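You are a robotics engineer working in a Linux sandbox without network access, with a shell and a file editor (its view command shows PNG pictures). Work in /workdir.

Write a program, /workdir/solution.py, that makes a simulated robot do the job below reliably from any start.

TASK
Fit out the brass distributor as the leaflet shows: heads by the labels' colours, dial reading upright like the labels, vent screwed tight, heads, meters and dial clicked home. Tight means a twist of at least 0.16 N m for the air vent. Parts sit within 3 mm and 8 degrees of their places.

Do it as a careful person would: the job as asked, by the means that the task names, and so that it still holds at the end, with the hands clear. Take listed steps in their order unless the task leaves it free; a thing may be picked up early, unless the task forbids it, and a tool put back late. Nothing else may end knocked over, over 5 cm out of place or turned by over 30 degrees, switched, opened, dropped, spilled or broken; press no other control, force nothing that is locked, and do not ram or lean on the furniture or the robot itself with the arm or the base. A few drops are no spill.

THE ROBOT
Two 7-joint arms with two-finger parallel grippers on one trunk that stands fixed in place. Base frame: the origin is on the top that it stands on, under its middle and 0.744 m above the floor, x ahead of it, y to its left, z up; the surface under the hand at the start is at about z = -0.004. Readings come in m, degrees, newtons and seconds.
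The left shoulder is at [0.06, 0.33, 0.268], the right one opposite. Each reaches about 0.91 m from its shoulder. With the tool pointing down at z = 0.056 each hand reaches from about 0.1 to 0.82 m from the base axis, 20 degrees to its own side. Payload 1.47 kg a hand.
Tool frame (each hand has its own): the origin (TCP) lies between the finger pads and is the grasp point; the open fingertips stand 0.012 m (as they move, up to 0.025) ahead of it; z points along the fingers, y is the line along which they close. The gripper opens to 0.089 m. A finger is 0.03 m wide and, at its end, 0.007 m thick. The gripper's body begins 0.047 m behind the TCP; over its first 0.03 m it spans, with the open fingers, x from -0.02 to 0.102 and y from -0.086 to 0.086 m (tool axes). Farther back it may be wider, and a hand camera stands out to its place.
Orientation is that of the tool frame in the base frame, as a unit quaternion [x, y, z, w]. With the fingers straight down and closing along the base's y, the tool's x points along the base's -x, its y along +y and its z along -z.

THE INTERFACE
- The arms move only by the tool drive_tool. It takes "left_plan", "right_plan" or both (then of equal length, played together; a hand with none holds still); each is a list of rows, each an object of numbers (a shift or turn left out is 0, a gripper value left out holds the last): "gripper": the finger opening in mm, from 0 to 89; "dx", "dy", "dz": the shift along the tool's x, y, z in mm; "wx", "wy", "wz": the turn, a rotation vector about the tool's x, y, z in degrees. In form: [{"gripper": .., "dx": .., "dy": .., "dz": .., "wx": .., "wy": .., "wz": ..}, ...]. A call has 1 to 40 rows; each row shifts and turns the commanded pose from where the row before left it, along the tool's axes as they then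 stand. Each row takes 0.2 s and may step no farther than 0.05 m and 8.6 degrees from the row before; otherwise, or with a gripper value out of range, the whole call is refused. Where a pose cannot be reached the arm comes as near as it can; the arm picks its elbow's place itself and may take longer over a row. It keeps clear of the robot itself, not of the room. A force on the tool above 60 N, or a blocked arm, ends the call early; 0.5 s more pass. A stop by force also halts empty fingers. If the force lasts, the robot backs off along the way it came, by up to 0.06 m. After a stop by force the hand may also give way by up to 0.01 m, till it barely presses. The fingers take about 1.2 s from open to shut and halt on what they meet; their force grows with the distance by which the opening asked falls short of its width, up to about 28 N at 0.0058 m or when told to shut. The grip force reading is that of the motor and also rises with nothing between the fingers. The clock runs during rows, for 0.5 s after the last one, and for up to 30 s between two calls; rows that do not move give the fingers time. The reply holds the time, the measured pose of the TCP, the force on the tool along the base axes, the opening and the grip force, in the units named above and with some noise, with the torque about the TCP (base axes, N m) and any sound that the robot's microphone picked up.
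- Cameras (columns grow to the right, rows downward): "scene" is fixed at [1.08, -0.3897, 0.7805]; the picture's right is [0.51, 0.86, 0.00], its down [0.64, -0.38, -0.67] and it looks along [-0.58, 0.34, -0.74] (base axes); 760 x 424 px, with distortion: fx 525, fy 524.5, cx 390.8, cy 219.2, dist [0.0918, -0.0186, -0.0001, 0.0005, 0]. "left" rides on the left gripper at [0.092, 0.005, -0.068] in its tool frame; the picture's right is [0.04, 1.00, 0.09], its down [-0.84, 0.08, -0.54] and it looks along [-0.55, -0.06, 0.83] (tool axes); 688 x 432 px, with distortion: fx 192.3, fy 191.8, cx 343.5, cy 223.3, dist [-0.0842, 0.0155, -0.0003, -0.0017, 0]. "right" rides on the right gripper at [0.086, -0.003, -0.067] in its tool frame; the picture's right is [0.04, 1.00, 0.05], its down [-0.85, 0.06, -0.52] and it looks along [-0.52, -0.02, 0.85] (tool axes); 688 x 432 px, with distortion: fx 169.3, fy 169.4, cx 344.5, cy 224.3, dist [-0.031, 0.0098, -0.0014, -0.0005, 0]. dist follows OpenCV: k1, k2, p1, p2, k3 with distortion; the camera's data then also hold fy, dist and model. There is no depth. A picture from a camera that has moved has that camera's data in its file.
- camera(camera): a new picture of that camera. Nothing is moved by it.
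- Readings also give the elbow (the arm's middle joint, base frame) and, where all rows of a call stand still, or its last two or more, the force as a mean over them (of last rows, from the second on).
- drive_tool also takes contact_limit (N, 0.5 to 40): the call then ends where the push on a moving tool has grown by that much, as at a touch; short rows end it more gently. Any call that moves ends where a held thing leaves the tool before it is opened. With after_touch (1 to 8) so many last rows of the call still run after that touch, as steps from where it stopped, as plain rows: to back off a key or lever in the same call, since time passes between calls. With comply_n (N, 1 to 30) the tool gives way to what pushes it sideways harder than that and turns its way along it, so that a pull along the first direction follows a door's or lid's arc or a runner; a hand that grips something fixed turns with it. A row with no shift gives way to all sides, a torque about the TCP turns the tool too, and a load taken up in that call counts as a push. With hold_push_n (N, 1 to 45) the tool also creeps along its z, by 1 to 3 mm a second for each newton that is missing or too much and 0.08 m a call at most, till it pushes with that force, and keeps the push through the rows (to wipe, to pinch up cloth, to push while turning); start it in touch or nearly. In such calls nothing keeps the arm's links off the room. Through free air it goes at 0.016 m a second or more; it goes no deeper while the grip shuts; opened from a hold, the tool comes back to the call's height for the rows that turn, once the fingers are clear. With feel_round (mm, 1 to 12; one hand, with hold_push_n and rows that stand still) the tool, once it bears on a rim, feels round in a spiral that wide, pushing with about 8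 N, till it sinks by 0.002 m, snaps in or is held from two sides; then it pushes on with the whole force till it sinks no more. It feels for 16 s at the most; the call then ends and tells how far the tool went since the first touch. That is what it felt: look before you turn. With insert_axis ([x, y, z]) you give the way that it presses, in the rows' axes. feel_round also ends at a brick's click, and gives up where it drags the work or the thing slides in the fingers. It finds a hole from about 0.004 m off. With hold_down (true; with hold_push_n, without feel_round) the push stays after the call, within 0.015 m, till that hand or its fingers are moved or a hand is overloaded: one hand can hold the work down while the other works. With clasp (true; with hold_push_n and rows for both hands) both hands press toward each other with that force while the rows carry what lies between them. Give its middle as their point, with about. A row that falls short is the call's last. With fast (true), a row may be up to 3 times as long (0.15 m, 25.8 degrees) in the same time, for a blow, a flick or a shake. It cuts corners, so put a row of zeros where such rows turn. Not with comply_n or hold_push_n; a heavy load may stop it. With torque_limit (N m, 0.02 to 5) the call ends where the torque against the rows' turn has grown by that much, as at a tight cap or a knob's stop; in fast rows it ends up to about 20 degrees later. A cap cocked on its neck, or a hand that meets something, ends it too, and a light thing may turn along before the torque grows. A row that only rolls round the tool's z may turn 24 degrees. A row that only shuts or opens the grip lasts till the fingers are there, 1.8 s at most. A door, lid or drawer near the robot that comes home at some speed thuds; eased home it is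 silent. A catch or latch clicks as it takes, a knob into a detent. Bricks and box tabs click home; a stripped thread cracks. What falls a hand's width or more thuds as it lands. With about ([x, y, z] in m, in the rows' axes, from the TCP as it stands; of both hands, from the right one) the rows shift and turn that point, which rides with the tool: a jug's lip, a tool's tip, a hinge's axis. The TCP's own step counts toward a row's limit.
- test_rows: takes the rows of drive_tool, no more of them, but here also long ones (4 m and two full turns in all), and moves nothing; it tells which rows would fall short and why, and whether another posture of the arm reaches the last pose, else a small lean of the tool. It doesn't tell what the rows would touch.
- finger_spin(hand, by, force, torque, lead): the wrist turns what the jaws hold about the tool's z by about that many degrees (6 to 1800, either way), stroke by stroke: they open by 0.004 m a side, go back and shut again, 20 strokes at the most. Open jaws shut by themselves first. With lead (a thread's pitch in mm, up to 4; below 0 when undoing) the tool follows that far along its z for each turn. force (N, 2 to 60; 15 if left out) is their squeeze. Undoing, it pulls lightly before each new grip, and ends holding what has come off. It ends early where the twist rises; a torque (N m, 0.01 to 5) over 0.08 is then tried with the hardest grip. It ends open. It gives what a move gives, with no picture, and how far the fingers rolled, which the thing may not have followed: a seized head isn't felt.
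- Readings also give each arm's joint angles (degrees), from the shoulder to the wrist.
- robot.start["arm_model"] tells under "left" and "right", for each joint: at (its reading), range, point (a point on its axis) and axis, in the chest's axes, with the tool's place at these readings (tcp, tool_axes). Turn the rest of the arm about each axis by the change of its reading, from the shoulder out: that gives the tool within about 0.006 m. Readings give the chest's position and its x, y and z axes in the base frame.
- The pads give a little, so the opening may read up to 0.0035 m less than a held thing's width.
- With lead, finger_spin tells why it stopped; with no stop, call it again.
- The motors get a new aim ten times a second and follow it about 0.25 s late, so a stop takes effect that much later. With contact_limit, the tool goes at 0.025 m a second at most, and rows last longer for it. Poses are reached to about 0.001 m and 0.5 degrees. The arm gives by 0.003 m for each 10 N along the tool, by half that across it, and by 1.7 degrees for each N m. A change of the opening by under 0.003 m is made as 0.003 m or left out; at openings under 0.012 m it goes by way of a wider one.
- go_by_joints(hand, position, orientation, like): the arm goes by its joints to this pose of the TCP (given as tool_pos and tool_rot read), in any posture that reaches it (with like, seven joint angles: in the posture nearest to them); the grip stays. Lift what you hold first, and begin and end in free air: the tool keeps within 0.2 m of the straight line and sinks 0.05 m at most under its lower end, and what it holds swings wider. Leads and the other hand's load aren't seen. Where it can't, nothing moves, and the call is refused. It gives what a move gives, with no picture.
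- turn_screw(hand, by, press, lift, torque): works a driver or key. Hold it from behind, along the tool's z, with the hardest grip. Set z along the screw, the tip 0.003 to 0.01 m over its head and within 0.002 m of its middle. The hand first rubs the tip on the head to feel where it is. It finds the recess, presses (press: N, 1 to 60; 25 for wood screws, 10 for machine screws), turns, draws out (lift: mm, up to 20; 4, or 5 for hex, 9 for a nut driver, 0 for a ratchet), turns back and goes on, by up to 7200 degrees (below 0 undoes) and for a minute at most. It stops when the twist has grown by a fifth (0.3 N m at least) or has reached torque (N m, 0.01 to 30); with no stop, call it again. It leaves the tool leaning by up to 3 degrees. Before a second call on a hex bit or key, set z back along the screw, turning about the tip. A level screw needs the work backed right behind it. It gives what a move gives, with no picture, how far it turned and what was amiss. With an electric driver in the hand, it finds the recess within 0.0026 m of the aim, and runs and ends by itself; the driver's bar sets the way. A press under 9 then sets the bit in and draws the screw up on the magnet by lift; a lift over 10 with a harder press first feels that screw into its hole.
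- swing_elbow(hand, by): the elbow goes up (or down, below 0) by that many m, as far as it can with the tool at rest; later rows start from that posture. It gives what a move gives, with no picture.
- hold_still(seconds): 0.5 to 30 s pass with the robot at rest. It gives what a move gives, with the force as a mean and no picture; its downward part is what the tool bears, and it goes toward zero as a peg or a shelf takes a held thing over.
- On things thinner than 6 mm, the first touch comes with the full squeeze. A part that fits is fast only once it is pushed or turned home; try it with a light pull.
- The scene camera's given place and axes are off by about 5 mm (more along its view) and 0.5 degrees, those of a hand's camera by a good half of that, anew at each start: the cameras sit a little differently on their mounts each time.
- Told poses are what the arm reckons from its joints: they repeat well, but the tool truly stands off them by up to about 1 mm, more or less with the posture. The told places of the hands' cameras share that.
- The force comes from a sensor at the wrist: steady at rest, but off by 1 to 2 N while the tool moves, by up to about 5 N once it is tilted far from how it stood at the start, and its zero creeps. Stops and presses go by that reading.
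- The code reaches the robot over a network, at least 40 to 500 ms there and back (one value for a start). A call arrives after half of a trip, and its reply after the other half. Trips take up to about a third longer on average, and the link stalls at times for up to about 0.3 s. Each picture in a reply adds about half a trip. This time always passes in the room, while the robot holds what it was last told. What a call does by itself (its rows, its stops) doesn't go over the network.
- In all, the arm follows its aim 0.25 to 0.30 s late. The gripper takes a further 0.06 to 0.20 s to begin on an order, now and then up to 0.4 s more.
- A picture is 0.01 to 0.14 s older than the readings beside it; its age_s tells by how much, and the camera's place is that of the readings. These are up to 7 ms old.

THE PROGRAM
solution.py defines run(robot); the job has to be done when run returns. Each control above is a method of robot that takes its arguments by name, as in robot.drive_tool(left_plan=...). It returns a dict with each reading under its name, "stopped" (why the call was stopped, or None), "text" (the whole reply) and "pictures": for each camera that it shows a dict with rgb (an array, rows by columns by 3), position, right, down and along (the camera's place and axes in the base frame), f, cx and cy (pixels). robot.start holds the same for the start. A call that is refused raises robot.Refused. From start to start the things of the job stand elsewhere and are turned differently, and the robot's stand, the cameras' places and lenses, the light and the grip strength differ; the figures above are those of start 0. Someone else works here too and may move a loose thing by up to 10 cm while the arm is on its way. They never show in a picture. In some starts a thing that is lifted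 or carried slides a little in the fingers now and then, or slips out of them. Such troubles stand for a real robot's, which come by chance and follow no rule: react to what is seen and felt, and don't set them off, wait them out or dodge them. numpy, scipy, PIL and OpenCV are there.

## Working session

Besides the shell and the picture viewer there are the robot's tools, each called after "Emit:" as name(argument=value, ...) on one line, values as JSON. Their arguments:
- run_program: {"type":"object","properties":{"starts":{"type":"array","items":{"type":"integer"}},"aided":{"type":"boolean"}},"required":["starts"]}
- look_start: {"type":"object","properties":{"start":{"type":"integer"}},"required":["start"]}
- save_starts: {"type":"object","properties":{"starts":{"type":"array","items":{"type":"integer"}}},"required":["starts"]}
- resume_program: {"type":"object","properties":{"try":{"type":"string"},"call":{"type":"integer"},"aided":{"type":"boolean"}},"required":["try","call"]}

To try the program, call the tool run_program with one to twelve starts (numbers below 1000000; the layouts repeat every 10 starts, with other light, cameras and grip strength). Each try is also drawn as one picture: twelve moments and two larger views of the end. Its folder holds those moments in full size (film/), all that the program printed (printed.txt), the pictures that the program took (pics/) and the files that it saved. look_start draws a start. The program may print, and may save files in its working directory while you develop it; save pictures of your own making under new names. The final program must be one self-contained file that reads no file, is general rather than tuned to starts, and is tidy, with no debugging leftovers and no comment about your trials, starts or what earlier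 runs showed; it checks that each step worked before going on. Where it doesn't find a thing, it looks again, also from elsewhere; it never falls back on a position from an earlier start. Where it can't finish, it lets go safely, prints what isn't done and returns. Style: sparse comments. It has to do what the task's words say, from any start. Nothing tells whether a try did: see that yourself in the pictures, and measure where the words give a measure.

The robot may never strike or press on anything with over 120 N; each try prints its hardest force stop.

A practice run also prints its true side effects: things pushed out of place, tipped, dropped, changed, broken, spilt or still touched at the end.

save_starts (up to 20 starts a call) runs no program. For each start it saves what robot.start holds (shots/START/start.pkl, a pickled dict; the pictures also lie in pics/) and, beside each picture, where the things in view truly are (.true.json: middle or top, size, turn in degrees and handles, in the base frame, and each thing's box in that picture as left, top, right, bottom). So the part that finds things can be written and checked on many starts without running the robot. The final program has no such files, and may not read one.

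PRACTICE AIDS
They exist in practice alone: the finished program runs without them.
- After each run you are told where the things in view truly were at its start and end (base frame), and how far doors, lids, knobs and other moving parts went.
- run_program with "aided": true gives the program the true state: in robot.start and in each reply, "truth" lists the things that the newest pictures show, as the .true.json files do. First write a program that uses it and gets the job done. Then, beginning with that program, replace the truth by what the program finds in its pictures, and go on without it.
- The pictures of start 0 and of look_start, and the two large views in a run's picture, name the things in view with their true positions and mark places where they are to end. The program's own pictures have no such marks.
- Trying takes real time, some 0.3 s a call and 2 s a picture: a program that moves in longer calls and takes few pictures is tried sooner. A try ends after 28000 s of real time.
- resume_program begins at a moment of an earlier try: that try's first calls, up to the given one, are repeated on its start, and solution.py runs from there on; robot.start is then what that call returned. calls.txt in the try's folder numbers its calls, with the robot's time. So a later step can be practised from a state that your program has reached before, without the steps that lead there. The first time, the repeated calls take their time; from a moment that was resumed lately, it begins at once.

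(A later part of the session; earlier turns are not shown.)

```bash
cd /workdir && cat src/i_plan.py src/j_hand.py
```

```text
# ---------------------------------------------------------------- choosing holds and places

Hold = collections.namedtuple("Hold", "cost p R q opening width")
Place = collections.namedtuple("Place", "cost p R q")
Move = collections.namedtuple("Move", "cost hold place")
HOVER = 0.04


def pad_inset(points, width):
    return np.minimum(15 - np.abs(points[..., 0]), finger_reach(width) - points[..., 2])


def at_rest(part, axis, tilt):
    """For a held part that is set down at this tilt: the way up in the tool frame, and the height of its foot in mm."""
    cosine, sine = np.cos(np.radians(tilt)), np.sin(np.radians(tilt))
    return axis * cosine + unit(axis * axis[2] - UP) * sine, (part.shape.r * sine - part.shape.z * cosine).max() * part.size


def pad_places(part, stretch, lean, tilt, bare, centred):
    """Where the part's foot may lie in the tool frame with this stretch between the pads, and on how much they bear.

    With the part set down at this tilt, the fingertips stay bare mm above its lowest point.
    """
    heights = np.linspace(0, part.shape.length, 60)
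    heights, radii = heights * part.size, part.shape.radius_at(heights) * part.size
    held, radius = np.linspace(*stretch, 24) * part.size, part.shape.radius_at(np.mean(stretch)) * part.size
    tip, axis = finger_reach(2 * radius), turn(EY, -lean) @ -UP
    feet = grid((0,) if centred else np.arange(-20, 21, 2), (0,), tip - np.arange(-8, 26, 0.7)) - axis * held.mean()
    bearing = ramp(pad_inset(feet[:, None] + axis * held[:, None], 2 * radius), 0, 4).mean(1) * np.ptp(held)
    wider = radii > radius + 0.3
    bulge = np.sqrt(radii[wider, None] ** 2 - radius ** 2) * np.cross(EY, axis)
    in_the_way = np.vstack([axis * heights[wider, None] + share * bulge for share in np.linspace(-1, 1, 7)])
    fits = (bearing > 4.5) & (pad_inset(feet[:, None] + in_the_way, 2 * radius) < -2).all(1)
    up, height = at_rest(part, axis, tilt)
    fits &= (tip * UP - feet) @ up - 15.5 * abs(up[0]) + height > bare
    fits &= feet[:, 2] + (heights * axis[2] - radii * abs(axis[0])).min() > -36
    return feet[fits], bearing[fits]


def crosswise(part, leans, tilt, bare, centred=False):
    """Families of holds that close across the part: width, and for each orientation the foot's places and their costs."""
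    axis = part.axis
    if abs(axis[2]) > 0.94:
        closings = [unit(np.cross(axis, turn(UP, yaw) @ EX)) for yaw in range(0, 360, 15 if centred else 30)]
    else:
        closings = [turn(axis, roll + flip) @ unit(np.cross(UP, axis)) for flip in (0, 180) for roll in (0, -12, 12, -24, 24)]
    for rank, stretch in enumerate(part.kind.grips):
        places = [(lean, *pad_places(part, stretch, lean, tilt, bare, centred)) for lean in leans]
        yield (2 * part.shape.radius_at(np.mean(stretch)) * part.size,
               [(np.column_stack([np.cross(axis, y), y, -axis]) @ turn(EY, lean), feet, 16 / bearing.clip(0, 22) + 0.2 * rank)
                for lean, feet, bearing in places for y in closings])


def lengthwise(part, slants):
    """Families of holds that take a lying part by its ends or at a slant to them; it may turn as the fingers close."""
    across = unit(np.cross(UP, part.axis))
    along = part.axis if abs(part.axis[2]) < 0.35 else np.cross(across, UP)
    for slant in slants if abs(part.axis[2]) < 0.9 else ():
        level = np.column_stack([across, along, np.cross(across, along)]) @ turn(UP, slant)
        cosine = part.axis @ level[:, 1]
        ends = (np.outer((-1, 1), part.shape.r) * np.sqrt(abs(1 - cosine ** 2)) + part.shape.z * cosine) * part.size
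        width, foot = np.ptp(ends), (part.p - part.middle) / MM
        foot -= level[:, 1] * (foot @ level[:, 1] + ends.min() + width / 2)
        middles = grid(np.arange(-12, 13, 2), (0,), finger_reach(width) - np.arange(2, 15))
        middles = middles[pad_inset(middles, width) >= 3]
        Rs = [level @ turn(UP, flip) @ turn(EY, pitch) for flip in (0, 180) for pitch in range(-30, 46, 15)]
        yield width, [(R, middles + foot @ R, 1.5 + 8 / pad_inset(middles, width)) for R in Rs]


def holds(arm, part, families):
    """For each family and orientation the best hold that the arm reaches and the room allows, the best first."""
    room, found = arm.room, []
    for width, options in families:
        options = [(R, feet, costs) for R, feet, costs in options if len(feet) and angle_between(R[:, 2], -UP) < 66]
        if not options:
            continue
        Rs = np.array([R for R, _, _ in options])
        rough = np.array([part.p - R @ feet.mean(0) * MM for R, feet, _ in options])
        q, strain = arm.postures(rough + UP * HOVER, Rs)
        strain = np.maximum(strain, arm.postures(rough, Rs)[1]) + 0.1 * arm.effort(q) + 2.5 * np.abs(Rs[:, 2, 1])
        corners = grid((-15.5, 15.5), (-width / 2 - 7, width / 2 + 7), (finger_reach(width),)) * MM
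        poses = []
        for k in np.flatnonzero(np.isfinite(strain)):
            R, feet, costs = options[k]
            ps = part.p - feet @ R.T * MM
            lowest = ps[:, None] + corners @ R.T
            above = (lowest[..., 2] - room.ground(lowest)).min(1) / MM
            costs = np.where(above > 0.6, costs + strain[k] + 12 * norm(ps - part.middle) + ramp(above, 1.8, 0.6), np.inf)
            poses += [(costs[i], ps[i], k) for i in peaks(-costs, ps, 3.5 * MM, 16)]
        if not poses:
            continue
        costs, ps, ks = (np.array(column) for column in zip(*poses))
        best, free = {}, room.gripper_room(ps, Rs[ks], width, part, far=0.002) > 0.3 * MM
        for opening, penalty in ((width + 5, 1.0), (width + 8, 0.4), (width + 14, 0)):
            costs, ps, ks = costs[free], ps[free], ks[free]
            free = room.gripper_room(ps, Rs[ks], opening, part, far=0.002) > 0.8 * MM
            beside = room.gripper_room(ps + 0.003 * UP, Rs[ks], opening, part, far=0.0045)
            for i in np.flatnonzero(free & (beside > 0)):
                cost, k = costs[i] + penalty + 400 * (0.0045 - beside[i]), ks[i]
                if k not in best or cost < best[k].cost:
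                    best[k] = Hold(cost, ps[i], Rs[k], q[k], opening, width)
        found += best.values()
    lifts = UP * np.arange(0.008, HOVER + 0.02, 0.008)[:, None]
    return (hold for hold in sorted(found, key=lambda hold: hold.cost)
            if room.gripper_room(hold.p + lifts, hold.R, hold.opening, part, far=0.002).min() > 0)


def pose_costs(arm, ps, Rs, opening, part):
    """The posture above each tool pose, and how awkward and cramped the pose is."""
    q, strain = arm.postures(ps + UP * HOVER, Rs)
    costs = np.maximum(strain, arm.postures(ps, Rs)[1])
    costs[arm.room.gripper_room(ps, Rs, opening, part, far=0.002) < 0] = np.inf
    return q, costs + 150 * (0.01 - arm.room.gripper_room(ps + 0.008 * UP, Rs, opening, part, far=0.01))


def release_gap(part, hold):
    return min(max(2 * part.shape.radius * part.size, hold.width) + 9, 89)


def best_place(arm, part, hold, ps, Rs, extra=0):
    q, costs = pose_costs(arm, ps, Rs, release_gap(part, hold), part)
    costs += extra + 0.25 * norm(Rs[..., 1] - hold.R[:, 1])
    k = costs.argmin()
    return Place(costs[k], ps[k], Rs[k], q[k])


def free_spots(room, part, count=8):
    """Clear places on the board, and a cost for each."""
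    spots = room.board.world(grid(np.arange(-335, 336, 10), np.arange(-90, 91, 10)))
    clear = np.minimum(norm(spots[:, None] - room.board.world([(*at, 0) for at, *_ in HOLDERS])).min(1) - 0.008, 0.06)
    for body, height in itertools.product(room.solids(room.board, part), (0.005, 0.02)):
        clear = np.minimum(clear, body.distance(spots + UP * height))
    costs = 60 * (0.06 - clear) + 4 * norm(spots - part.p) + 20 * (clear < part.shape.radius * MM + 0.016)
    if part.upright:
        costs += 6 * norm(spots - room.distributor.p) + 5 * (norm(spots - part.p) < 0.04)
    for spot in room.spots_tried:
        costs += 4 * (norm(spots - spot) < 0.06)
    chosen = peaks(-costs, spots, 0.04, count)
    return spots[chosen], costs[chosen]


def standing_up_costs(arm, part, middles, axes, tilt):
    """For each pose of the lying part, how hard it would be to come at it from its top end."""
    grips = middles + axes * (np.mean(part.kind.grips[0]) - part.shape.middle[2]) * MM
    costs = []
    for flip, pitch in ((0, 57 - tilt), (180, tilt - 45)):
        Rs = np.array([facing(heading(axis) + flip, pitch) for axis in axes])
        costs.append(pose_costs(arm, grips + 0.004 * UP - 0.025 * Rs[..., 2], Rs, 2 * part.shape.radius + 12, part)[1])
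    return np.min(costs, 0)


def resting_place(arm, part, hold, tilt, spots, costs):
    """At which of these spots to set the part down at this tilt, once it is held so."""
    axis, middle = part.axis @ hold.R, (part.middle - hold.p) @ hold.R
    up, height = at_rest(part, axis, tilt)
    height = height * MM + norm(part.middle - part.p) * axis @ up
    points, margins = gripper_cloud(round(hold.width))
    if ((points - middle) @ up + height < margins + MM).any():
        return Place(np.inf, None, None, None)
    yaws = range(0, 360, 20)
    Rs = np.tile([facing(yaw) @ swing(up, -UP) for yaw in yaws], (len(spots), 1, 1))
    middles, costs = np.repeat(spots, len(yaws), 0) + UP * height, np.repeat(costs, len(yaws))
    if 0 < tilt < 180:
        costs[arm.room.part_room(part, middles - Rs @ axis * norm(part.middle - part.p) + UP * MM, Rs @ axis) < 0] = np.inf
        costs += standing_up_costs(arm, part, middles, Rs @ axis, tilt).clip(0, 8)
    return best_place(arm, part, hold, middles - Rs @ middle, Rs, costs)


def seating_place(arm, part, hold, seat):
    """Where the tool ends when it has brought the part home, once it is held so."""
    distributor = arm.room.distributor
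    spins = (0,) if part.kind is DIAL else range(0, 360, 15)
    Rs = np.array([distributor.R @ turn(UP, spin) @ part.R.T @ hold.R for spin in spins])
    return best_place(arm, part, hold, distributor.world(seat - UP * part.kind.depth) - Rs @ ((part.p - hold.p) @ hold.R), Rs)


def best_move(candidates, place_for):
    """The hold and the place that are best together; its cost is infinite where there is none."""
    best = Move(np.inf, None, None)
    for hold in candidates:
        if hold.cost + 0.5 > best.cost:
            break
        place = place_for(hold)
        if hold.cost + place.cost < best.cost:
            best = Move(hold.cost + place.cost, hold, place)
    return best


def move_to_seat(arm, part, seat):
    bare = part.kind.depth * part.size + 3 if part.shape.radius < 14 else 12
    return best_move(holds(arm, part, crosswise(part, (0,), 0, bare, True)), lambda hold: seating_place(arm, part, hold, seat))


def move_to_rest(arm, part, tilt):
    leans = {sign * (tilt + pitch) for sign in (-1, 1) for pitch in range(-60, 61, 10) if 0 <= tilt + pitch <= 180}
    families = [*crosswise(part, sorted(leans), tilt, 1.6 if tilt else 3.6), *lengthwise(part, (0,) if tilt else ())]
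    spots, costs = free_spots(arm.room, part)
    place_for = functools.partial(resting_place, arm, part, tilt=tilt, spots=spots, costs=costs)
    move = best_move(holds(arm, part, families), place_for)
    if tilt and not move.hold:
        move = best_move(holds(arm, part, lengthwise(part, range(-75, 76, 15))), place_for)
        move = move._replace(cost=move.cost + 5)
    return move


# ---------------------------------------------------------------- handling the parts

class Hand(Arm):
    GIVE = np.array([0.15, 0.15, 0.4]) * MM
    TWIST = 0.24

    def __init__(self, *arguments):
        super().__init__(*arguments)
        self.hold, self.zero = None, np.zeros(3)

    push = property(lambda self: self.force - self.zero)
    carried = property(lambda self: self.held.at(self.p + self.R @ self.held.p, self.R @ self.held.R))
    holding = property(lambda self: self.gap > 3)
    clicked = property(lambda self: "snap" in self.heard or "click" in self.heard)

    def tare(self):
        self.zero, self.heard = self.force, ""

    def touch(self, by, step, limit=3.0):
        """Shifts the tool, at most by so much, till something is felt, and tells whether it was."""
        return bool(self.shift(by, step=step, contact_limit=limit)["stopped"])

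    def land(self, p, beyond):
        """Goes down to a touch that is expected with the tool at p, slowly at the end."""
        self.tare()
        return self.touch(p + UP * 0.005 - self.p, 0.004) or self.touch(p - UP * beyond - self.p, 0.0012)

    def bear(self, force):
        """One step toward pushing straight down with this force."""
        step = (self.push - UP * force) * self.GIVE
        self.shift(step.clip(-0.004, 0.004), rest=2)

    def ease(self):
        for _ in range(8):
            if self.push[2] < 3.5 and norm(self.push[:2]) < 4:
                break
            self.bear(1.5)

    def press(self, lowest, most):
        """Pushes down ever harder, not below this height, and tells whether it came to a click or to this force."""
        for _ in range(24):
            if self.clicked or self.push[2] >= most or self.p[2] < lowest:
                break
            self.bear(min(self.push[2] + 9, most + 5))
        firm = self.push[2] >= most
        self.ease()
        return self.clicked or firm

    def rise(self, by=HOVER):
        stopped = self.shift(UP * by, step=0.012)["stopped"]
        if stopped:
            raise Trouble(f"the hand stopped on its way up: {stopped}")

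    def open_wide(self, *poses):
        """Opens the fingers as far as there is room here and at these poses, to give the camera a free view."""
        ps, Rs = (np.array(column) for column in zip((self.p, self.R), *poses))
        gap = next((gap for gap in (80, 65, 50) if self.room.gripper_room(ps, Rs, gap).min() > 0.005), None)
        if gap and abs(gap - self.gap) > 3:
            self.grip(gap)
        return gap

    def feel(self, point, beyond):
        """Sets the shut fingers down on this point, and returns by how much it lies higher than thought."""
        Rs = np.array([facing(yaw) for yaw in range(0, 360, 15)])
        p = point + UP * finger_reach(0) * MM
        q, costs = pose_costs(self, np.tile(p + UP * 0.003, (len(Rs), 1)), Rs, 0, None)
        if not np.isfinite(costs.min()):
            raise Trouble("the fingertips can't be brought there")
        self.grip(0)
        self.travel(q[(costs + 0.2 * self.effort(q)).argmin()])
        if not self.land(p, beyond) or self.p[2] > p[2] + beyond:
            self.rise()
            raise Trouble("what was seen is not felt there")
        return self.p[2] - p[2]

    def drag(self, part):
        """Draws a part that the fingers can't get round toward a clear place, with the fingertips on top of it."""
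        way = (free_spots(self.room, part, 1)[0][0] - part.middle) * (1, 1, 0)
        self.feel(part.top, 0.008)
        self.bear(5)
        self.touch(0.035 * unit(way), 0.003, 10.0)
        self.rise()

    def approach(self, part, hold):
        """Goes above the hold, looks again, and returns where the tool has to go."""
        if not self.open_wide((hold.p + UP * HOVER, hold.R)):
            self.grip(hold.opening)
        self.reach(hold.q, hold.p + UP * HOVER, hold.R)
        view, others, before = self.look(), self.room.solids(part), copy.copy(part)
        if self.room.seen(part.middle[None], view, part)[0]:
            twin = copy.copy(part)
            twin.fit([view], others, leeway(1.5, 0.1, 0.1, 3))
            if twin.score < 0.45 * part.score or norm(twin.middle - part.middle) > 0.004:
                raise Trouble(f"the {part.kind.name} is no longer where it was")
            part.fit([*part.views[:3], view], others, leeway(1, 0.1, 0, 0))
        return hold.p + part.middle - before.middle

    def close_on(self, part, hold):
        p = self.approach(part, hold)
        self.grip(hold.opening)
        self.align(p + UP * HOVER, hold.R)
        self.land(p, 0)
        if self.p[2] < p[2] + 0.003:
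            self.grip(0)
            if abs(self.gap + 0.7 - hold.width) < 2.8 or self.holding and abs(part.axis @ hold.R[:, 1]) > 0.1:
                self.room.parts.remove(part)
                self.hold, self.held = hold._replace(width=self.gap), part.at(np.zeros(3), hold.R.T @ part.R)
                self.held.p = (part.middle - self.p) @ self.R * (1, 0, 1) - self.held.middle
                return
            self.grip(max(hold.opening, self.gap + 4))
        self.rise()
        raise Trouble(f"the fingers did not get hold of the {part.kind.name}")

    def lift(self):
        self.rise(HOVER + 0.01)
        self.check_grip()

    def check_grip(self):
        if abs(self.gap - self.hold.width) > 3:
            raise Trouble(f"the {self.held.kind.name} has slipped")

    def let_go(self):
        self.ease()
        part = self.carried
        self.grip(release_gap(part, self.hold))
        self.held, part.handled = None, True
        self.room.parts.append(part)
        self.rise(0.06)
        return part

    def set_down(self, place):
        self.reach(place.q, place.p + UP * HOVER, place.R)
        if not self.land(place.p, 0.04) or not self.holding:
            raise Trouble(f"the {self.held.kind.name} is not felt to come down")
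        return self.let_go()

    def put_by(self):
        """Frees the hand after a step that went wrong."""
        self.rest(4)
        if not self.holding:
            part, self.held = self.carried, None
            part.p[2], part.R, part.handled = self.room.ground(part.p[None])[0], np.eye(3), True
            self.room.parts.append(part)
            self.rise()
            return
        self.rise(0.03)
        part, hold = self.carried, self.hold._replace(p=self.p, R=self.R)
        places = [resting_place(self, part, hold, tilt, *free_spots(self.room, part)) for tilt in part.kind.rests[:2]]
        self.set_down(next((place for place in places if np.isfinite(place.cost)), Place(*self.hold[:4])))

    def squared(self):
        """The orientation of the tool in which the held part stands as it is to on the distributor."""
        axes = self.room.distributor.R
        return axes @ self.held.R.T if self.held.kind is DIAL else swing(self.carried.axis, axes[:, 2]) @ self.R

    def bring(self, place, seat):
        """Carries the held part to its seat and lowers it till it touches."""
        kind = self.held.kind
        self.reach(place.q, place.p + UP * (kind.depth + (36 if kind in HEADS.values() else 24)) * MM, place.R)
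        view, part = self.look(), self.carried
        self.check_grip()
        self.room.track_distributor([view], part)
        if kind is DIAL:
            read_dial(part, [view], ())
            self.held.R = self.R.T @ part.R
        R = self.squared()
        rim = self.room.distributor.world(seat) - R @ self.held.p
        self.align(rim + UP * (self.p - rim)[2], R)
        self.land(rim, (kind.depth + 6) * MM)

    def caught(self):
        """Whether the held part is stopped on two opposite sides, as it is in a hole or on a stud."""
        start, ends = self.p, []
        for side in (1, -1):
            if not self.touch(start + side * 0.0035 * self.R[:, 1] - self.p, 0.0006, 2.5):
                self.shift(start - self.p, step=0.002)
                return False
            ends.append(self.p)
        self.shift((ends[0] - ends[1]) / 2)
        return True

    def home_height(self, seat):
        """The height of the tool with the held part home in this seat."""
        return (self.room.distributor.world(seat - UP * self.held.kind.depth) - self.R @ self.held.p)[2]

    def engage(self, seat):
        """Works the held part into or over its seat, feeling for it if need be."""
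        kind, home = self.held.kind, self.home_height(seat)

        def deep():
            self.check_grip()
            return self.clicked or self.p[2] < home + 0.45 * kind.depth * MM

        for attempt in range(4):
            if attempt:
                self.rest(3, hold_push_n=6.0, feel_round=3.0 + attempt)
                self.ease()
            if deep():
                return
            self.touch(UP * (home - 0.004 - self.p[2]), 0.0012, 6.0)
            if deep() or self.caught():
                return
        raise Trouble(f"the {kind.name} does not go into its seat")

    def screw_tight(self):
        for _ in range(3):
            reply = self.call("finger_spin", hand=self.name, by=1000, force=20, torque=self.TWIST, lead=1.5)
            if reply["stopped"]:
                return "torque" in reply["stopped"]
        return False

    def secure(self, seat):
        """Screws or pushes the held part in, and tells whether it is fast.

        An insert only has to lie in its seat; the dial would turn in the grip, and is left for the fingertips.
        """
        kind = self.held.kind
        if kind is VENT:
            return self.screw_tight()
        self.press(self.home_height(seat) - 0.003, 5 if kind in (INSERT, DIAL) else 35)
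        return self.clicked or kind is INSERT

    def press_on(self, part):
        """Pushes a part home with shut fingers, and tells whether it is fast."""
        self.feel(part.top, 0.008)
        fast = self.press(self.p[2] - 0.015, 50)
        self.rise()
        return fast

    def loosen(self):
        """Takes the held part off a seat on which it sits wrongly."""
        if self.held.kind is VENT:
            self.call("finger_spin", hand=self.name, by=-1800, force=28, lead=-1.5)
            self.grip(0)
        start = self.p
        self.shift(UP * 0.016, step=0.002, rest=2)
        if self.push[2] < -8:
            self.shift(start - self.p, step=0.002, rest=2)
            self.let_go()
            raise Trouble("the part does not come off its seat")
```

```bash
cd /workdir && cat src/k_job.py; cat mk.sh exp/dbg.py exp/lib.py lg.sh
```

```text
# ---------------------------------------------------------------- finding things

class Scout:
    """Keeps what is known of the room up to date, with the cameras of both hands."""

    def __init__(self, robot):
        self.robot, self.room = robot, Room()
        readings = dict(robot.start)
        self.hands = [Hand(robot, name, self.room, readings) for name in HANDS]
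        self.rounds = 0

    def park(self, but=None):
        for hand in sorted(self.hands, key=lambda hand: -hand.side * hand.p[1]):
            if hand is not but:
                hand.park()

    def glance(self):
        """A picture by each camera from where it is."""
        mounts = {"scene": np.zeros(6), **{hand.name: hand.mount for hand in self.hands}}
        views = [View(name, self.robot.camera(camera=name)["pictures"][name], mount) for name, mount in mounts.items()]
        for view, hand in itertools.product(views, self.hands):
            for points, _ in gripper_pieces(round(hand.gap))[:-2]:
                view.cover(points @ hand.R.T + hand.p)
        return views

    def tour(self, hand, targets, distance, variety, without=()):
        self.park(but=hand)
        hand.open_wide()
        views = []
        for target in targets:
            views.append(hand.look_from(hand.viewpoints(target[None], distance, views, without, variety)))
        return views

    def look_everywhere(self):
        """Wide pictures of the board and close ones of the distributor, from other places each time."""
        board, wide, close = self.room.board, [], []
        aside = turn(UP, 137 * self.rounds) @ EX * 50 * min(self.rounds, 2)
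        self.rounds += 1
        for hand in self.hands[::-1]:
            half = hand.side * np.sign(board.R[1, 0])
            wide += self.tour(hand, board.world(aside + [(290 * half, -60, 10), (340 * half, 50, 10), (250 * half, 0, 10)]), 0.27, 1.5)
            close += self.tour(hand, self.room.distributor.world(aside / 2 + [(0, 0, 50)] * 3), 0.21, 4)
        return wide, close

    def survey(self, earlier):
        """Finds everything, and returns the labels' colours. The wide pictures are added to the earlier ones."""
        room = self.room
        for hand in self.hands:
            hand.mount[:] = 0
        views = self.glance() + earlier[-6:]
        for view in views:
            view.settle(np.zeros(3))
        room.distributor = find_distributor(views, 1.02, 0.004)
        room.board = find_board(views, room.distributor)
        room.leaflet = find_leaflet(views, room.table)
        room.parts = []
        self.park()
        wide, close = self.look_everywhere()
        earlier += wide
        if calibrate(room.distributor, room.board, close, wide) < 0.55:
            raise Trouble("the distributor is not made out clearly")
        hand = self.hands[self.rounds % 2 - 1]
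        self.park(but=hand)
        error = hand.feel(room.distributor.world((64, BACK, BAR_TOP)), 0.005)
        hand.rise(0.06)
        for body in (room.distributor, room.board):
            body.p[2] += error
        adjust([room.distributor, room.board], [leeway(5, 0.01, 0.3, 2), leeway(5, 2, 0, 2)], close + wide,
               [(2.5, 0.4), (1.5, 0.4), (1, 0.4)])
        self.find_parts(wide + close)
        return self.read_labels(close)

    def read_labels(self, views):
        """The colour of each column's label."""
        distributor = self.room.distributor
        for hand in self.hands * 2:
            shares = label_shares(self.room, views)
            orders = sorted(itertools.permutations(range(3)), key=lambda order: -shares[range(3), order].sum())
            if shares[range(3), orders[0]].sum() > shares[range(3), orders[1]].sum() + 0.15:
                return [COLOURS[k] for k in orders[0]]
            views = views + self.tour(hand, distributor.world([(x, -70, PLATE_TOP + 2) for x in COLUMNS]), 0.17, 1.5)
        raise Trouble("the labels can't be read")

    def find_parts(self, views):
        """Searches these pictures for the parts that are missing."""
        room, farther = self.room, 50 * min(self.rounds - 1, 3)
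        spots = room.board.world(grid(*(np.arange(-half, half, 3) for half in BOARD_HALF + 150 + farther)))
        for kind in KINDS:
            count = kind.count - sum(part.kind is kind for part in room.parts)
            if count > 0:
                room.parts += [part for part in search(kind, room, views, spots, room.parts, count)[:count] if part.score > LIKELY]

    def find_near(self, part, views):
        """The part as these pictures show it at or near its last place, or None."""
        room = self.room
        twin, others = copy.copy(part), [other for other in room.parts if other is not part]
        twin.settle_in(room, views, others)
        for reach in (0.015, 0.14):
            spots = part.middle + grid(*[np.arange(-reach, reach, 0.003)] * 2)
            twin = max([twin, *search(part.kind, room, views, spots, others, 1)], key=lambda found: found.score)
            if twin.score > max(SURE, 0.65 * part.score):
                break
        again = copy.copy(twin)
        again.settle_in(room, views, others)
        twin = max(twin, again, key=lambda found: found.score)
        twin.handled = part.handled
        return twin if twin.score > LIKELY else None

    def inspect(self, hand, part):
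        """Takes a close look at a part, brings it and its neighbours up to date, and returns it as it is now."""
        room = self.room
        views = self.tour(hand, [part.middle] * 2, 0.17, 0, [part])
        refine(room.board, views, leeway(1, 0.02, 0, 0.1), (2, 1), room.solids(room.board), room.board.local(part.p))
        for other in room.loose():
            if other is not part and norm(other.p - part.p) < 0.2 and len(best_views(room, views, other.middle, 2, other)) == 2:
                score = other.rate(views, room.solids(other))
                moved = self.find_near(other, views) if score < 0.4 * other.score else None
                if moved and moved.score > max(SURE, 2 * score):
                    room.parts[room.parts.index(other)] = moved
        now = self.find_near(part, views)
        room.parts.remove(part)
        for other in room.parts:
            other.views = []
        if now:
            room.parts.append(now)
        if not now or norm(now.middle - part.middle) > 0.03:
            raise Trouble(f"the {part.kind.name} is no longer where it was")
        if now.kind is DIAL and now.upright and not read_dial(now, views, room.solids(now)):
            raise Trouble("the dial's face can't be read")
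        return now

    def find_distributor_again(self):
        room, views = self.room, self.glance()
        before = room.distributor
        found = find_distributor(views, before.size, before.p[2])
        found.p[2] = before.p[2]
        room.move_distributor(max(before, found, key=lambda body: edge_agreement(body, views, body.p[None], body.R[None], 3)[0]))
        hand = min(self.hands, key=lambda hand: norm(hand.p - found.p))
        room.track_distributor(self.tour(hand, room.distributor.world([(0, 0, 50)] * 3), 0.21, 4))

    def on_seat(self, part, seat, views):
        """Moves the part to where the pictures show it on this seat, and tells whether they do."""
        room, depth = self.room, part.kind.depth
        room.track_distributor(views)
        fits = [part.at(room.distributor.world(seat - UP * sunk), room.distributor.R) for sunk in np.arange(depth, 0, -3)]
        for twin in fits:
            twin.fit(views, room.solids(part), leeway(0.4, 1.5, 0.4, 0))
        best = max(fits, key=lambda twin: twin.score + 0.04 * (twin is fits[0]))
        if best.score < 0.2 or part.kind is DIAL and not read_dial(best, views, ()):
            return False
        part.p, part.R = best.p, best.R
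        return True


def label_shares(room, views):
    """For each column and colour, the share of the label that shows it."""
    found, seen = np.zeros((3, 3)), np.full((3, 1), 20)
    for view, (column, x) in itertools.product(views, enumerate(COLUMNS)):
        points = room.distributor.world(grid(x + np.linspace(-19, 19, 9), np.linspace(-71, -57, 5), (PLATE_TOP + 0.5,)))
        points = points[room.seen(points, view)]
        seen[column] += len(points)
        found[column] += [view.tally(view.paints(), PAINTS.index(colour), points[None])[0][0] for colour in COLOURS]
    return found / seen


# ---------------------------------------------------------------- the job

class Step:
    """One seat to fill. fast: the part in it has clicked or come tight."""

    def __init__(self, kind, seat):
        self.kind, self.seat, self.fast, self.fittings = kind, np.array(seat), False, 0


class Job(Scout):
    TRIES = 24

    def plan(self, part, step, hands):
        """The next move that brings the part toward its seat: its cost, the hand, the move, and the tilt that it ends at."""
        options = [(np.inf, min(hands, key=lambda hand: abs(norm(hand.chain.shoulder - part.p) - 0.5)), None, 0)]
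        detour = 3 * len(self.room.spots_tried)
        stages = [(0, None), (6 + detour, 0)] if part.upright else [(6, 0)]
        stages.append((10 + detour, part.kind.rests[1]))
        if part.axis[2] < -0.9:
            stages.append((16 + detour, 180))
        for (later, tilt), hand in itertools.product(stages, hands):
            if later + 1.5 < min(option[0] for option in options):
                move = move_to_seat(hand, part, step.seat) if tilt is None else move_to_rest(hand, part, tilt)
                options.append((later + move.cost, hand, move, tilt))
        return min(options, key=lambda option: option[0])

    def choose(self, step):
        """The part to go on with, and the hand for it."""
        room = self.room
        if room.distributor_lost:
            self.find_distributor_again()
        if sum(part.kind is step.kind for part in room.parts) < step.kind.count:
            self.find_parts(sum(self.look_everywhere(), []))
        parts = room.loose(step.kind)
        if not parts:
            raise Trouble("none is to be seen")
        parts = [part for part in parts if part.handled or room.sunk(part, step.seat) is not None] or parts
        plans = [self.plan(part, step, self.hands) for part in parts]
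        k = np.argmin([plan[0] for plan in plans])
        return parts[k], plans[k][1]

    def askew(self, part):
        return angle_between(part.R[:, 0], self.room.distributor.R[:, 0]) if part.kind is DIAL else 0

    def confirm(self, part, step, views):
        """Counts the part as fitted if it was made fast and the pictures show it in its place."""
        if step.fast and self.on_seat(part, step.seat, views):
            home = self.room.distributor.world(step.seat - UP * part.kind.depth)
            if norm(part.p - home) < 0.0027 and self.askew(part) < 6:
                part.p, part.fitted = home, True
        return part.fitted

    def fasten(self, hand, step):
        """Makes the part fast that the hand holds on the seat, and tells whether it is seen to be home."""
        hand.engage(step.seat)
        step.fittings += 1
        step.fast = hand.secure(step.seat)
        part = hand.let_go()
        hand.open_wide()
        if not step.fast and part.kind is not VENT and self.on_seat(part, step.seat, [hand.look()]):
            if self.askew(part) < min(2 + step.fittings, 5):
                step.fast = hand.press_on(part)
                hand.open_wide()
        return step.fast and self.confirm(part, step, [hand.look()])

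    def advance(self, step):
        """Makes one move toward filling the seat, and tells whether it is filled."""
        part, hand = self.choose(step)
        part = self.inspect(hand, part)
        on_seat = self.room.sunk(part, step.seat) is not None
        if on_seat and self.confirm(part, step, part.views):
            return True
        cost, hand, move, tilt = self.plan(part, step, [hand])
        if not np.isfinite(cost):
            if not on_seat and not np.isfinite(self.plan(part, step, self.hands)[0]):
                hand.drag(part)
            raise Trouble("the fingers can't get round it")
        hand.close_on(part, move.hold)
        if on_seat and tilt is None and step.fittings % 3 and not (step.fast and self.askew(part) > 5):
            hand.align(hand.p, hand.squared())
            return self.fasten(hand, step)
        if on_seat:
            hand.loosen()
        step.fast = False
        hand.lift()
        if tilt is None:
            hand.bring(move.place, step.seat)
            return self.fasten(hand, step)
        laid = hand.set_down(move.place)
        if tilt or part.upright:
            self.room.spots_tried.append(laid.middle)
        return False

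    def free_hands(self):
        for hand in self.hands:
            if hand.held:
                hand.put_by()

    def persist(self, name, tries, action):
        """Repeats an action till it gives a result. After a setback the hands prefer other poses."""
        for _ in range(tries):
            for hand in self.hands:
                hand.visited = []
            try:
                self.free_hands()
                result = action()
                if result:
                    return result
            except Trouble as trouble:
                print(f"{name}: {trouble}")
                for hand in self.hands:
                    hand.shunned += hand.visited
        return None

    def fit_out(self, step):
        tries = itertools.count(1)

        def action():
            if next(tries) % 8 == 0:
                self.room.parts = [part for part in self.room.parts if part.fitted or part.kind is not step.kind]
            return self.advance(step)

        self.room.spots_tried = []
        for hand in self.hands:
            hand.shunned = []
        return self.persist(step.kind.name, self.TRIES, action)

    def work(self):
        """Takes the leaflet's steps in their order, and returns what is left undone."""
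        colours = self.persist("survey", 4, functools.partial(self.survey, []))
        if not colours:
            return [kind.name for kind in KINDS]
        steps = [Step(VENT, VENT_SEAT), *[Step(METER, seat) for seat in METER_SEATS], *[Step(INSERT, seat) for seat in VALVE_SEATS],
                 *[Step(HEADS[colour], seat) for colour, seat in zip(colours, VALVE_SEATS)], Step(DIAL, DIAL_SEAT)]
        return [step.kind.name for step in itertools.dropwhile(self.fit_out, steps)]

    def withdraw(self):
        self.park()
        return True


def run(robot):
    job = Job(robot)
    undone = job.work()
    if not job.persist("withdrawing", 4, job.withdraw):
        undone.append("hands clear")
    print("Not done: " + ", ".join(undone) if undone else "The distributor is fitted out.")
#!/bin/bash
python3 - "$@" <<'P'
import glob,sys
s='\n\n\n'.join(open(f).read().strip('\n') for f in sorted(glob.glob('src/*.py')))+'\n'
if sys.argv[1:]: s+='\n\n'+open('exp/trace.py').read()+''.join(open(f).read() for f in sys.argv[1:])
open('solution.py','w').write(s)
P
python3 -m py_compile solution.py
def _true(name, near):
    T = [t for t in (_STATE['truth'] or []) if t['name'] == name]
    return min(T, key=lambda t: norm(near - t['centre'])) if T else None
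def _err(part):
    t = _true(part.kind.name, part.middle)
    return '' if t is None else 'ERR %s tilt %.0f/%.0f%s' % (np.round((part.middle - t['centre']) * 1000, 1), angle_between(part.axis, UP), t['tilt'], ' yaw %.0f' % wrap(heading(part.R[:, 0]) - t['yaw']) if part.kind is DIAL else '')
def _derr(D):
    t = _true('brass distributor', D.p)
    return '' if t is None else 'DERR %s %.1f' % (np.round((D.world((0, 0, 31.8)) - t['centre']) * 1000, 1), wrap(heading(D.R[:, 0]) - t['yaw']))
def _after(cls, name, f):
    old = getattr(cls, name)
    def new(self, *a, **k):
        r = old(self, *a, **k); f(self, r, *a); return r
    setattr(cls, name, new)
_SNAP = []
def _snap(s, r):
    room = s.room; B = lambda b: (b.p.copy(), b.R.copy(), b.size)
    _SNAP.append(dict(n=_STATE['n'], name=s.name, mount=s.mount.copy(), wood=s.wood, D=B(room.distributor), B=B(room.board), L=B(room.leaflet),
                      parts=[(p.kind.name, p.p.copy(), p.R.copy(), p.fitted, p.score) for p in room.parts], held=s.held and (s.held.kind.name, s.held.p.copy(), s.held.R.copy())))
    pickle.dump(_SNAP, open('snap.pkl', 'wb'))
    if s.held: log('HELD', s.held.kind.name, _err(s.carried))
_after(Arm, 'look', _snap)
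_after(Job, 'survey', lambda s, r, *a: log('SURVEY', r, _derr(s.room.distributor), s.room.board.size, [h.mount[:3] * 1000 for h in s.hands]))
_after(Job, 'find_parts', lambda s, r, *a: log('PARTS', ' '.join('%s %.2f' % (p.kind.name[:4], p.score) for p in s.room.loose())))
_after(Job, 'inspect', lambda s, r, *a: log('INSPECT', r.kind.name, r.score, r.middle * 1000, _err(r)))
_after(Hand, 'feel', lambda s, r, *a: log('HEIGHT', r * 1000))
_after(Hand, 'approach', lambda s, r, part, hold: log('APPROACH cost', hold.cost, 'w', hold.width, 'lean %d' % np.degrees(np.arctan2(part.axis @ hold.R[:, 0], -part.axis @ hold.R[:, 2])), 'moved', (r - hold.p) * 1000, part.score, _err(part)))
_after(Room, 'track_distributor', lambda s, r, *a: log('TRACK', r, s.distributor.p * 1000, heading(s.distributor.R[:, 0]), _derr(s.distributor)))
for _n in ('bring', 'engage', 'secure'):
    _after(Hand, _n, lambda s, r, *a, n=_n: log(n.upper(), s.held.kind.name, s.room.distributor.local(s.carried.p) - a[-1], s.heard))
_after(Job, 'on_seat', lambda s, r, part, seat, views: log('ONSEAT', r, part.kind.name, part.rate(views, s.room.solids(part)), s.room.distributor.local(part.p) - seat, s.askew(part), _err(part)))
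_after(Job, 'confirm', lambda s, r, part, step, views: log('CONFIRM', r, part.kind.name, step.fast))
def _wrap(name, f):
    old = globals()[name]
    def new(*a):
        r = old(*a); f(r); return r
    globals()[name] = new
_wrap('label_shares', lambda r: log('LABELS', r.ravel()))
_wrap('calibrate', lambda r: log('CALIB', r))
import resource
_after(Hand, 'let_go', lambda s, r: log('LETGO', r.kind.name, s.heard))
_run = run
def run(robot):
    t0 = time.process_time()
    _run(Traced(robot))
    log('END cpu', time.process_time() - t0, 'real', time.time() - _STATE['t0'], 'MB', resource.getrusage(0).ru_maxrss // 1024)
import glob,pickle,json,time,sys,os
for f in sorted(glob.glob('/workdir/src/*.py')): exec(compile(open(f).read(),f,'exec'))
np.set_printoptions(suppress=True,precision=3,linewidth=170)
def overlay(view,bodies,k=2,others=()):
    im=cv2.resize(np.clip(view.rgb[...,::-1]*(0.6+0.4*view.free[...,None]),0,255).astype('u1'),None,fx=k,fy=k,interpolation=cv2.INTER_CUBIC)
    for b in bodies:
        P,_=b.outline(view.eye,[o for o in others if o is not b])
        for a in view.project(P): cv2.circle(im,tuple(np.round((a+0.5)*k-0.5).astype(int).tolist()),0 if k<2 else 1,(255,0,255),-1)
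    return im
def sheet(ims,cols,out):
    h=max(i.shape[0] for i in ims); w=max(i.shape[1] for i in ims)
    ims=[np.pad(i,((0,h-i.shape[0]),(0,w-i.shape[1]),(0,0))) for i in ims]
    while len(ims)%cols: ims.append(ims[0]*0)
    cv2.imwrite(out,np.vstack([np.hstack(ims[i:i+cols]) for i in range(0,len(ims),cols)]))
def load_run(d,upto=None):
    M=pickle.load(open(d+'/meta.pkl','rb')); F=sorted(glob.glob(d+'/pics/*.png'),key=lambda f:int(os.path.basename(f).split('_')[0]))
    F0=[f for f in F if os.path.basename(f).startswith('000_')]; F=F[len(F0):]; k=0
    for m in M:
        if m['n']==0: m['file']=d+'/pics/000_%s.png'%m['name']
        else: m['file']=F[k] if k<len(F) else None; k+=1
    return M
def mkview(m,mounts):
    v=View(m['name'],dict(m,rgb=cv2.imread(m['file'])[...,::-1]),mounts[m['name']]); v.meta=m; r=m['read']
    for h in HANDS:
        if h==v.name or m['n']==0:
            p,R=np.array(r[h+'_tool_pos']),Rotation.from_quat(r[h+'_tool_rot']).as_matrix()
            for pts,_ in gripper_pieces(round(max(0,r[h+'_finger_gap'])*1000))[:9]: v.cover(pts@R.T+p)
    return v
def truth_all(M):
    T=[]
    for m in M:
        for t in m['truth'] or []:
            if not any(u['name']==t['name'] and norm(np.array(u['centre'])-t['centre'])<0.012 for u in T): T.append(t)
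    return T
KN={k.name:k for k in KINDS}
def load_cal(d):
    c=pickle.load(open(d+'/cal.pkl','rb')); M=load_run(d); V=[mkview(m,c['mounts']) for m in M]
    room=Room(); room.distributor=Body(DISTRIBUTOR,*c['D']); room.board=Body(BOARD,*c['B']); room.leaflet=Body(LEAFLET,*c['L'])
    return room,V,truth_all(M)
def true_parts(t,size):
    k=KN[t['name']]; out=[]
    for dy in (0,90,180,270) if 5<t['tilt']<175 else (0,):
        a=turn(UP,t['yaw']+dy)@turn(EY,t['tilt'])@UP
        out.append(Part(k,np.array(t['centre'])-a*k.shape.length/2*size*MM,a,size))
    return out
def crop(view,parts,others=(),n=64,k=3,txt=''):
    c=view.project(parts[0].middle[None])[0]; M=np.array([[1/k,0,c[0]-n/2],[0,1/k,c[1]-n/2]])
    im=cv2.warpAffine(np.clip(view.rgb[...,::-1],0,255).astype('u1'),M,(n*k,n*k),flags=cv2.INTER_CUBIC|cv2.WARP_INVERSE_MAP)
    for b in parts:
        for a in view.project(b.outline(view.eye,others)[0]): cv2.circle(im,tuple(np.round((a-c+n/2)*k).astype(int).tolist()),0,(255,0,255),-1)
    cv2.putText(im,txt,(2,12),0,0.42,(0,255,255),1)
    return im
class Fake: pass
def load_room(d):
    c=pickle.load(open(d+'/cal.pkl','rb'))
    room=Room(); room.distributor=Body(DISTRIBUTOR,*c['D']); room.board=B=Body(BOARD,*c['B']); room.leaflet=Body(LEAFLET,*c['L'])
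    room.parts=[Part(KN[n],p,a,B.size) for n,p,a in pickle.load(open(d+'/parts.pkl','rb'))]
    r=Fake(); r.start=pickle.load(open('/workdir/shots/0/start.pkl','rb'))
    return room,{h:Arm(r,h,room,r.start) for h in HANDS}
def topmap(room,txt='',res=0.0018):
    xs,ys=np.arange(0,0.86,res),np.arange(-0.6,0.55,res); P=grid(xs,ys); im=np.zeros((len(P),3),'u1')+60
    for z in np.arange(-0.004,0.07,0.004)+room.board.p[2]:
        for b,c in [(room.board,(150,190,210) if z<room.board.p[2] else (30,30,30)),(room.distributor,(40,130+z*1500,160+z*1000)),(Body(LEAFLET_STAND,room.leaflet.p,room.leaflet.R),(255,255,255))]+[(p,(200,100,100)) for p in room.parts]:
            im[b.distance(P+UP*(z-0.0005),0.001)<0]=c
    im=im.reshape(len(xs),len(ys),3); px=lambda p:(int((p[1]-ys[0])/res),int(p[0]/res))
    for i,p in enumerate(room.parts): cv2.putText(im,p.kind.name[0]+str(i),px(p.world(UP*p.shape.length)),0,0.4,(0,0,255),1)
    cv2.line(im,px(room.leaflet.world((-210,297,0))),px(room.leaflet.world((210,297,0))),(255,255,255))
    for s in (-1,1): cv2.circle(im,px((0.06,0.33*s)),30,(255,255,255))
    cv2.putText(im,txt,(5,20),0,0.7,(0,255,255),2)
    return im
def snap(d,n):
    d='/workdir/runs/'+d; S=[s for s in pickle.load(open(d+'/snap.pkl','rb')) if s['n']<=n][-1]; m=[m for m in load_run(d) if m['n']==S['n']][0]
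    room=Room(); room.distributor=Body(DISTRIBUTOR,*S['D']); room.board=B=Body(BOARD,*S['B']); room.leaflet=Body(LEAFLET,*S['L'])
    for k,p,R,f,sc in S['parts']:
        q=Part(KN[k],p,UP,B.size); q.R,q.fitted,q.score=R,f,sc; room.parts.append(q)
    v=mkview(m,{S['name']:S['mount']}); v.wood=S['wood']; r=m['read']
    v.tp,v.tR=np.array(r[v.name+'_tool_pos']),Rotation.from_quat(r[v.name+'_tool_rot']).as_matrix(); held=None
    if S['held']: held=Part(KN[S['held'][0]],v.tp+v.tR@S['held'][1],UP,B.size); held.R=v.tR@S['held'][2]
    return room,v,held
def job_at(d,n):
    room,v,held=snap(d,n); r=Fake(); r.start=pickle.load(open('/workdir/shots/0/start.pkl','rb')); r.start.update(v.meta['read'])
    j=Job(r); j.room.__dict__.update({k:x for k,x in room.__dict__.items() if k!='posts'}); return j,v
#!/bin/bash
awk -v a=$2 -v b=$3 '$1>=a && $1<=b' runs/$1/log.txt | sed -E "s/ +/ /g; s/contact_limit/cl/; s/'stopped': //; s/, 'stopped in row[^}]*//; s/\[ /[/g; s/ \]/]/g; s/d: \[-?0(.0)?, -?0(.0)?, -?0(.0)?\]//" | cut -c1-${4:-260}
```

```bash
cd /workdir && for r in 012_start5 012_start1 012_start38 012_start6 012_start33; do echo "== $r"; sort runs/$r/printed.txt | uniq -c | sort -rn | head -8; done; ./lg.sh 012_start5 0 40; ls runs/012_start5
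```

```text
== 012_start5
      4 [12 0] withdrawing: the arm finds no free way
      1 [9 0] survey: the arm finds no free way
      1 [6 0] survey: the arm finds no free way
      1 [3 0] survey: the arm finds no free way
      1 [12 0] survey: the arm finds no free way
      1 [12 0] Not done: red valve head, green valve head, blue valve head, flow meter, air vent, temperature dial, valve insert, hands clear
== 012_start1
     17 [98 197] air vent: the arm finds no free way
      5 [98 197] air vent: the camera can't be brought there
      4 [98 197] withdrawing: the arm finds no free way
      1 [98 197] Not done: air vent, flow meter, flow meter, flow meter, valve insert, valve insert, valve insert, red valve head, green valve head, blue valve head, temperature dial, hands clear
== 012_start38
      1 [716 1477] withdrawing: the arm finds no free way
      1 [716 1477] Not done: red valve head, green valve head, blue valve head, temperature dial, hands clear
      1 [714 1474] withdrawing: the arm finds no free way
      1 [712 1471] withdrawing: the arm finds no free way
      1 [710 1468] withdrawing: the arm finds no free way
      1 [708 1464] red valve head: the arm finds no free way
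      1 [706 1461] red valve head: the arm finds no free way
      1 [704 1458] red valve head: the arm finds no free way
== 012_start6
      1 [785 1428] The distributor is fitted out.
      1 [540 1075] valve insert: the arm finds no free way
      1 [534 1065] valve insert: the arm finds no free way
      1 [528 1058] valve insert: the arm finds no free way
      1 [460 921] valve insert: the arm finds no free way
      1 [454 903] valve insert: the arm finds no free way
      1 [448 885] valve insert: the arm finds no free way
      1 [442 869] valve insert: the arm finds no free way
== 012_start33
      7 [919 1629] blue valve head: the camera can't be brought there
      1 [961 1702] blue valve head: none is to be seen
      1 [877 1555] blue valve head: none is to be seen
      1 [835 1483] blue valve head: none is to be seen
      1 [796 1430] blue valve head: the blue valve head is no longer where it was
      1 [748 1350] blue valve head: the blue valve head is no longer where it was
      1 [698 1267] blue valve head: none is to be seen
      1 [655 1202] blue valve head: none is to be seen
 1 0.0 cam scene
 2 0.0 cam left
 3 0.0 cam right
 3 0.0 PRINT survey: the arm finds no free way
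 4 0.0 cam scene
 5 0.0 cam left
 6 0.0 cam right
 6 0.0 PRINT survey: the arm finds no free way
 7 0.0 cam scene
 8 0.0 cam left
 9 0.0 cam right
 9 0.0 PRINT survey: the arm finds no free way
 10 0.0 cam scene
 11 0.0 cam left
 12 0.0 cam right
 12 0.0 PRINT survey: the arm finds no free way
 12 0.0 PRINT withdrawing: the arm finds no free way
 12 0.0 PRINT withdrawing: the arm finds no free way
 12 0.0 PRINT withdrawing: the arm finds no free way
 12 0.0 PRINT withdrawing: the arm finds no free way
 12 0.0 PRINT Not done: red valve head, green valve head, blue valve head, flow meter, air vent, temperature dial, valve insert, hands clear
 12 0.0 END cpu 12.54 real 25.67 MB 182
calls.txt
film
film.png
log.txt
meta.pkl
pics
printed.txt
solution.py
```

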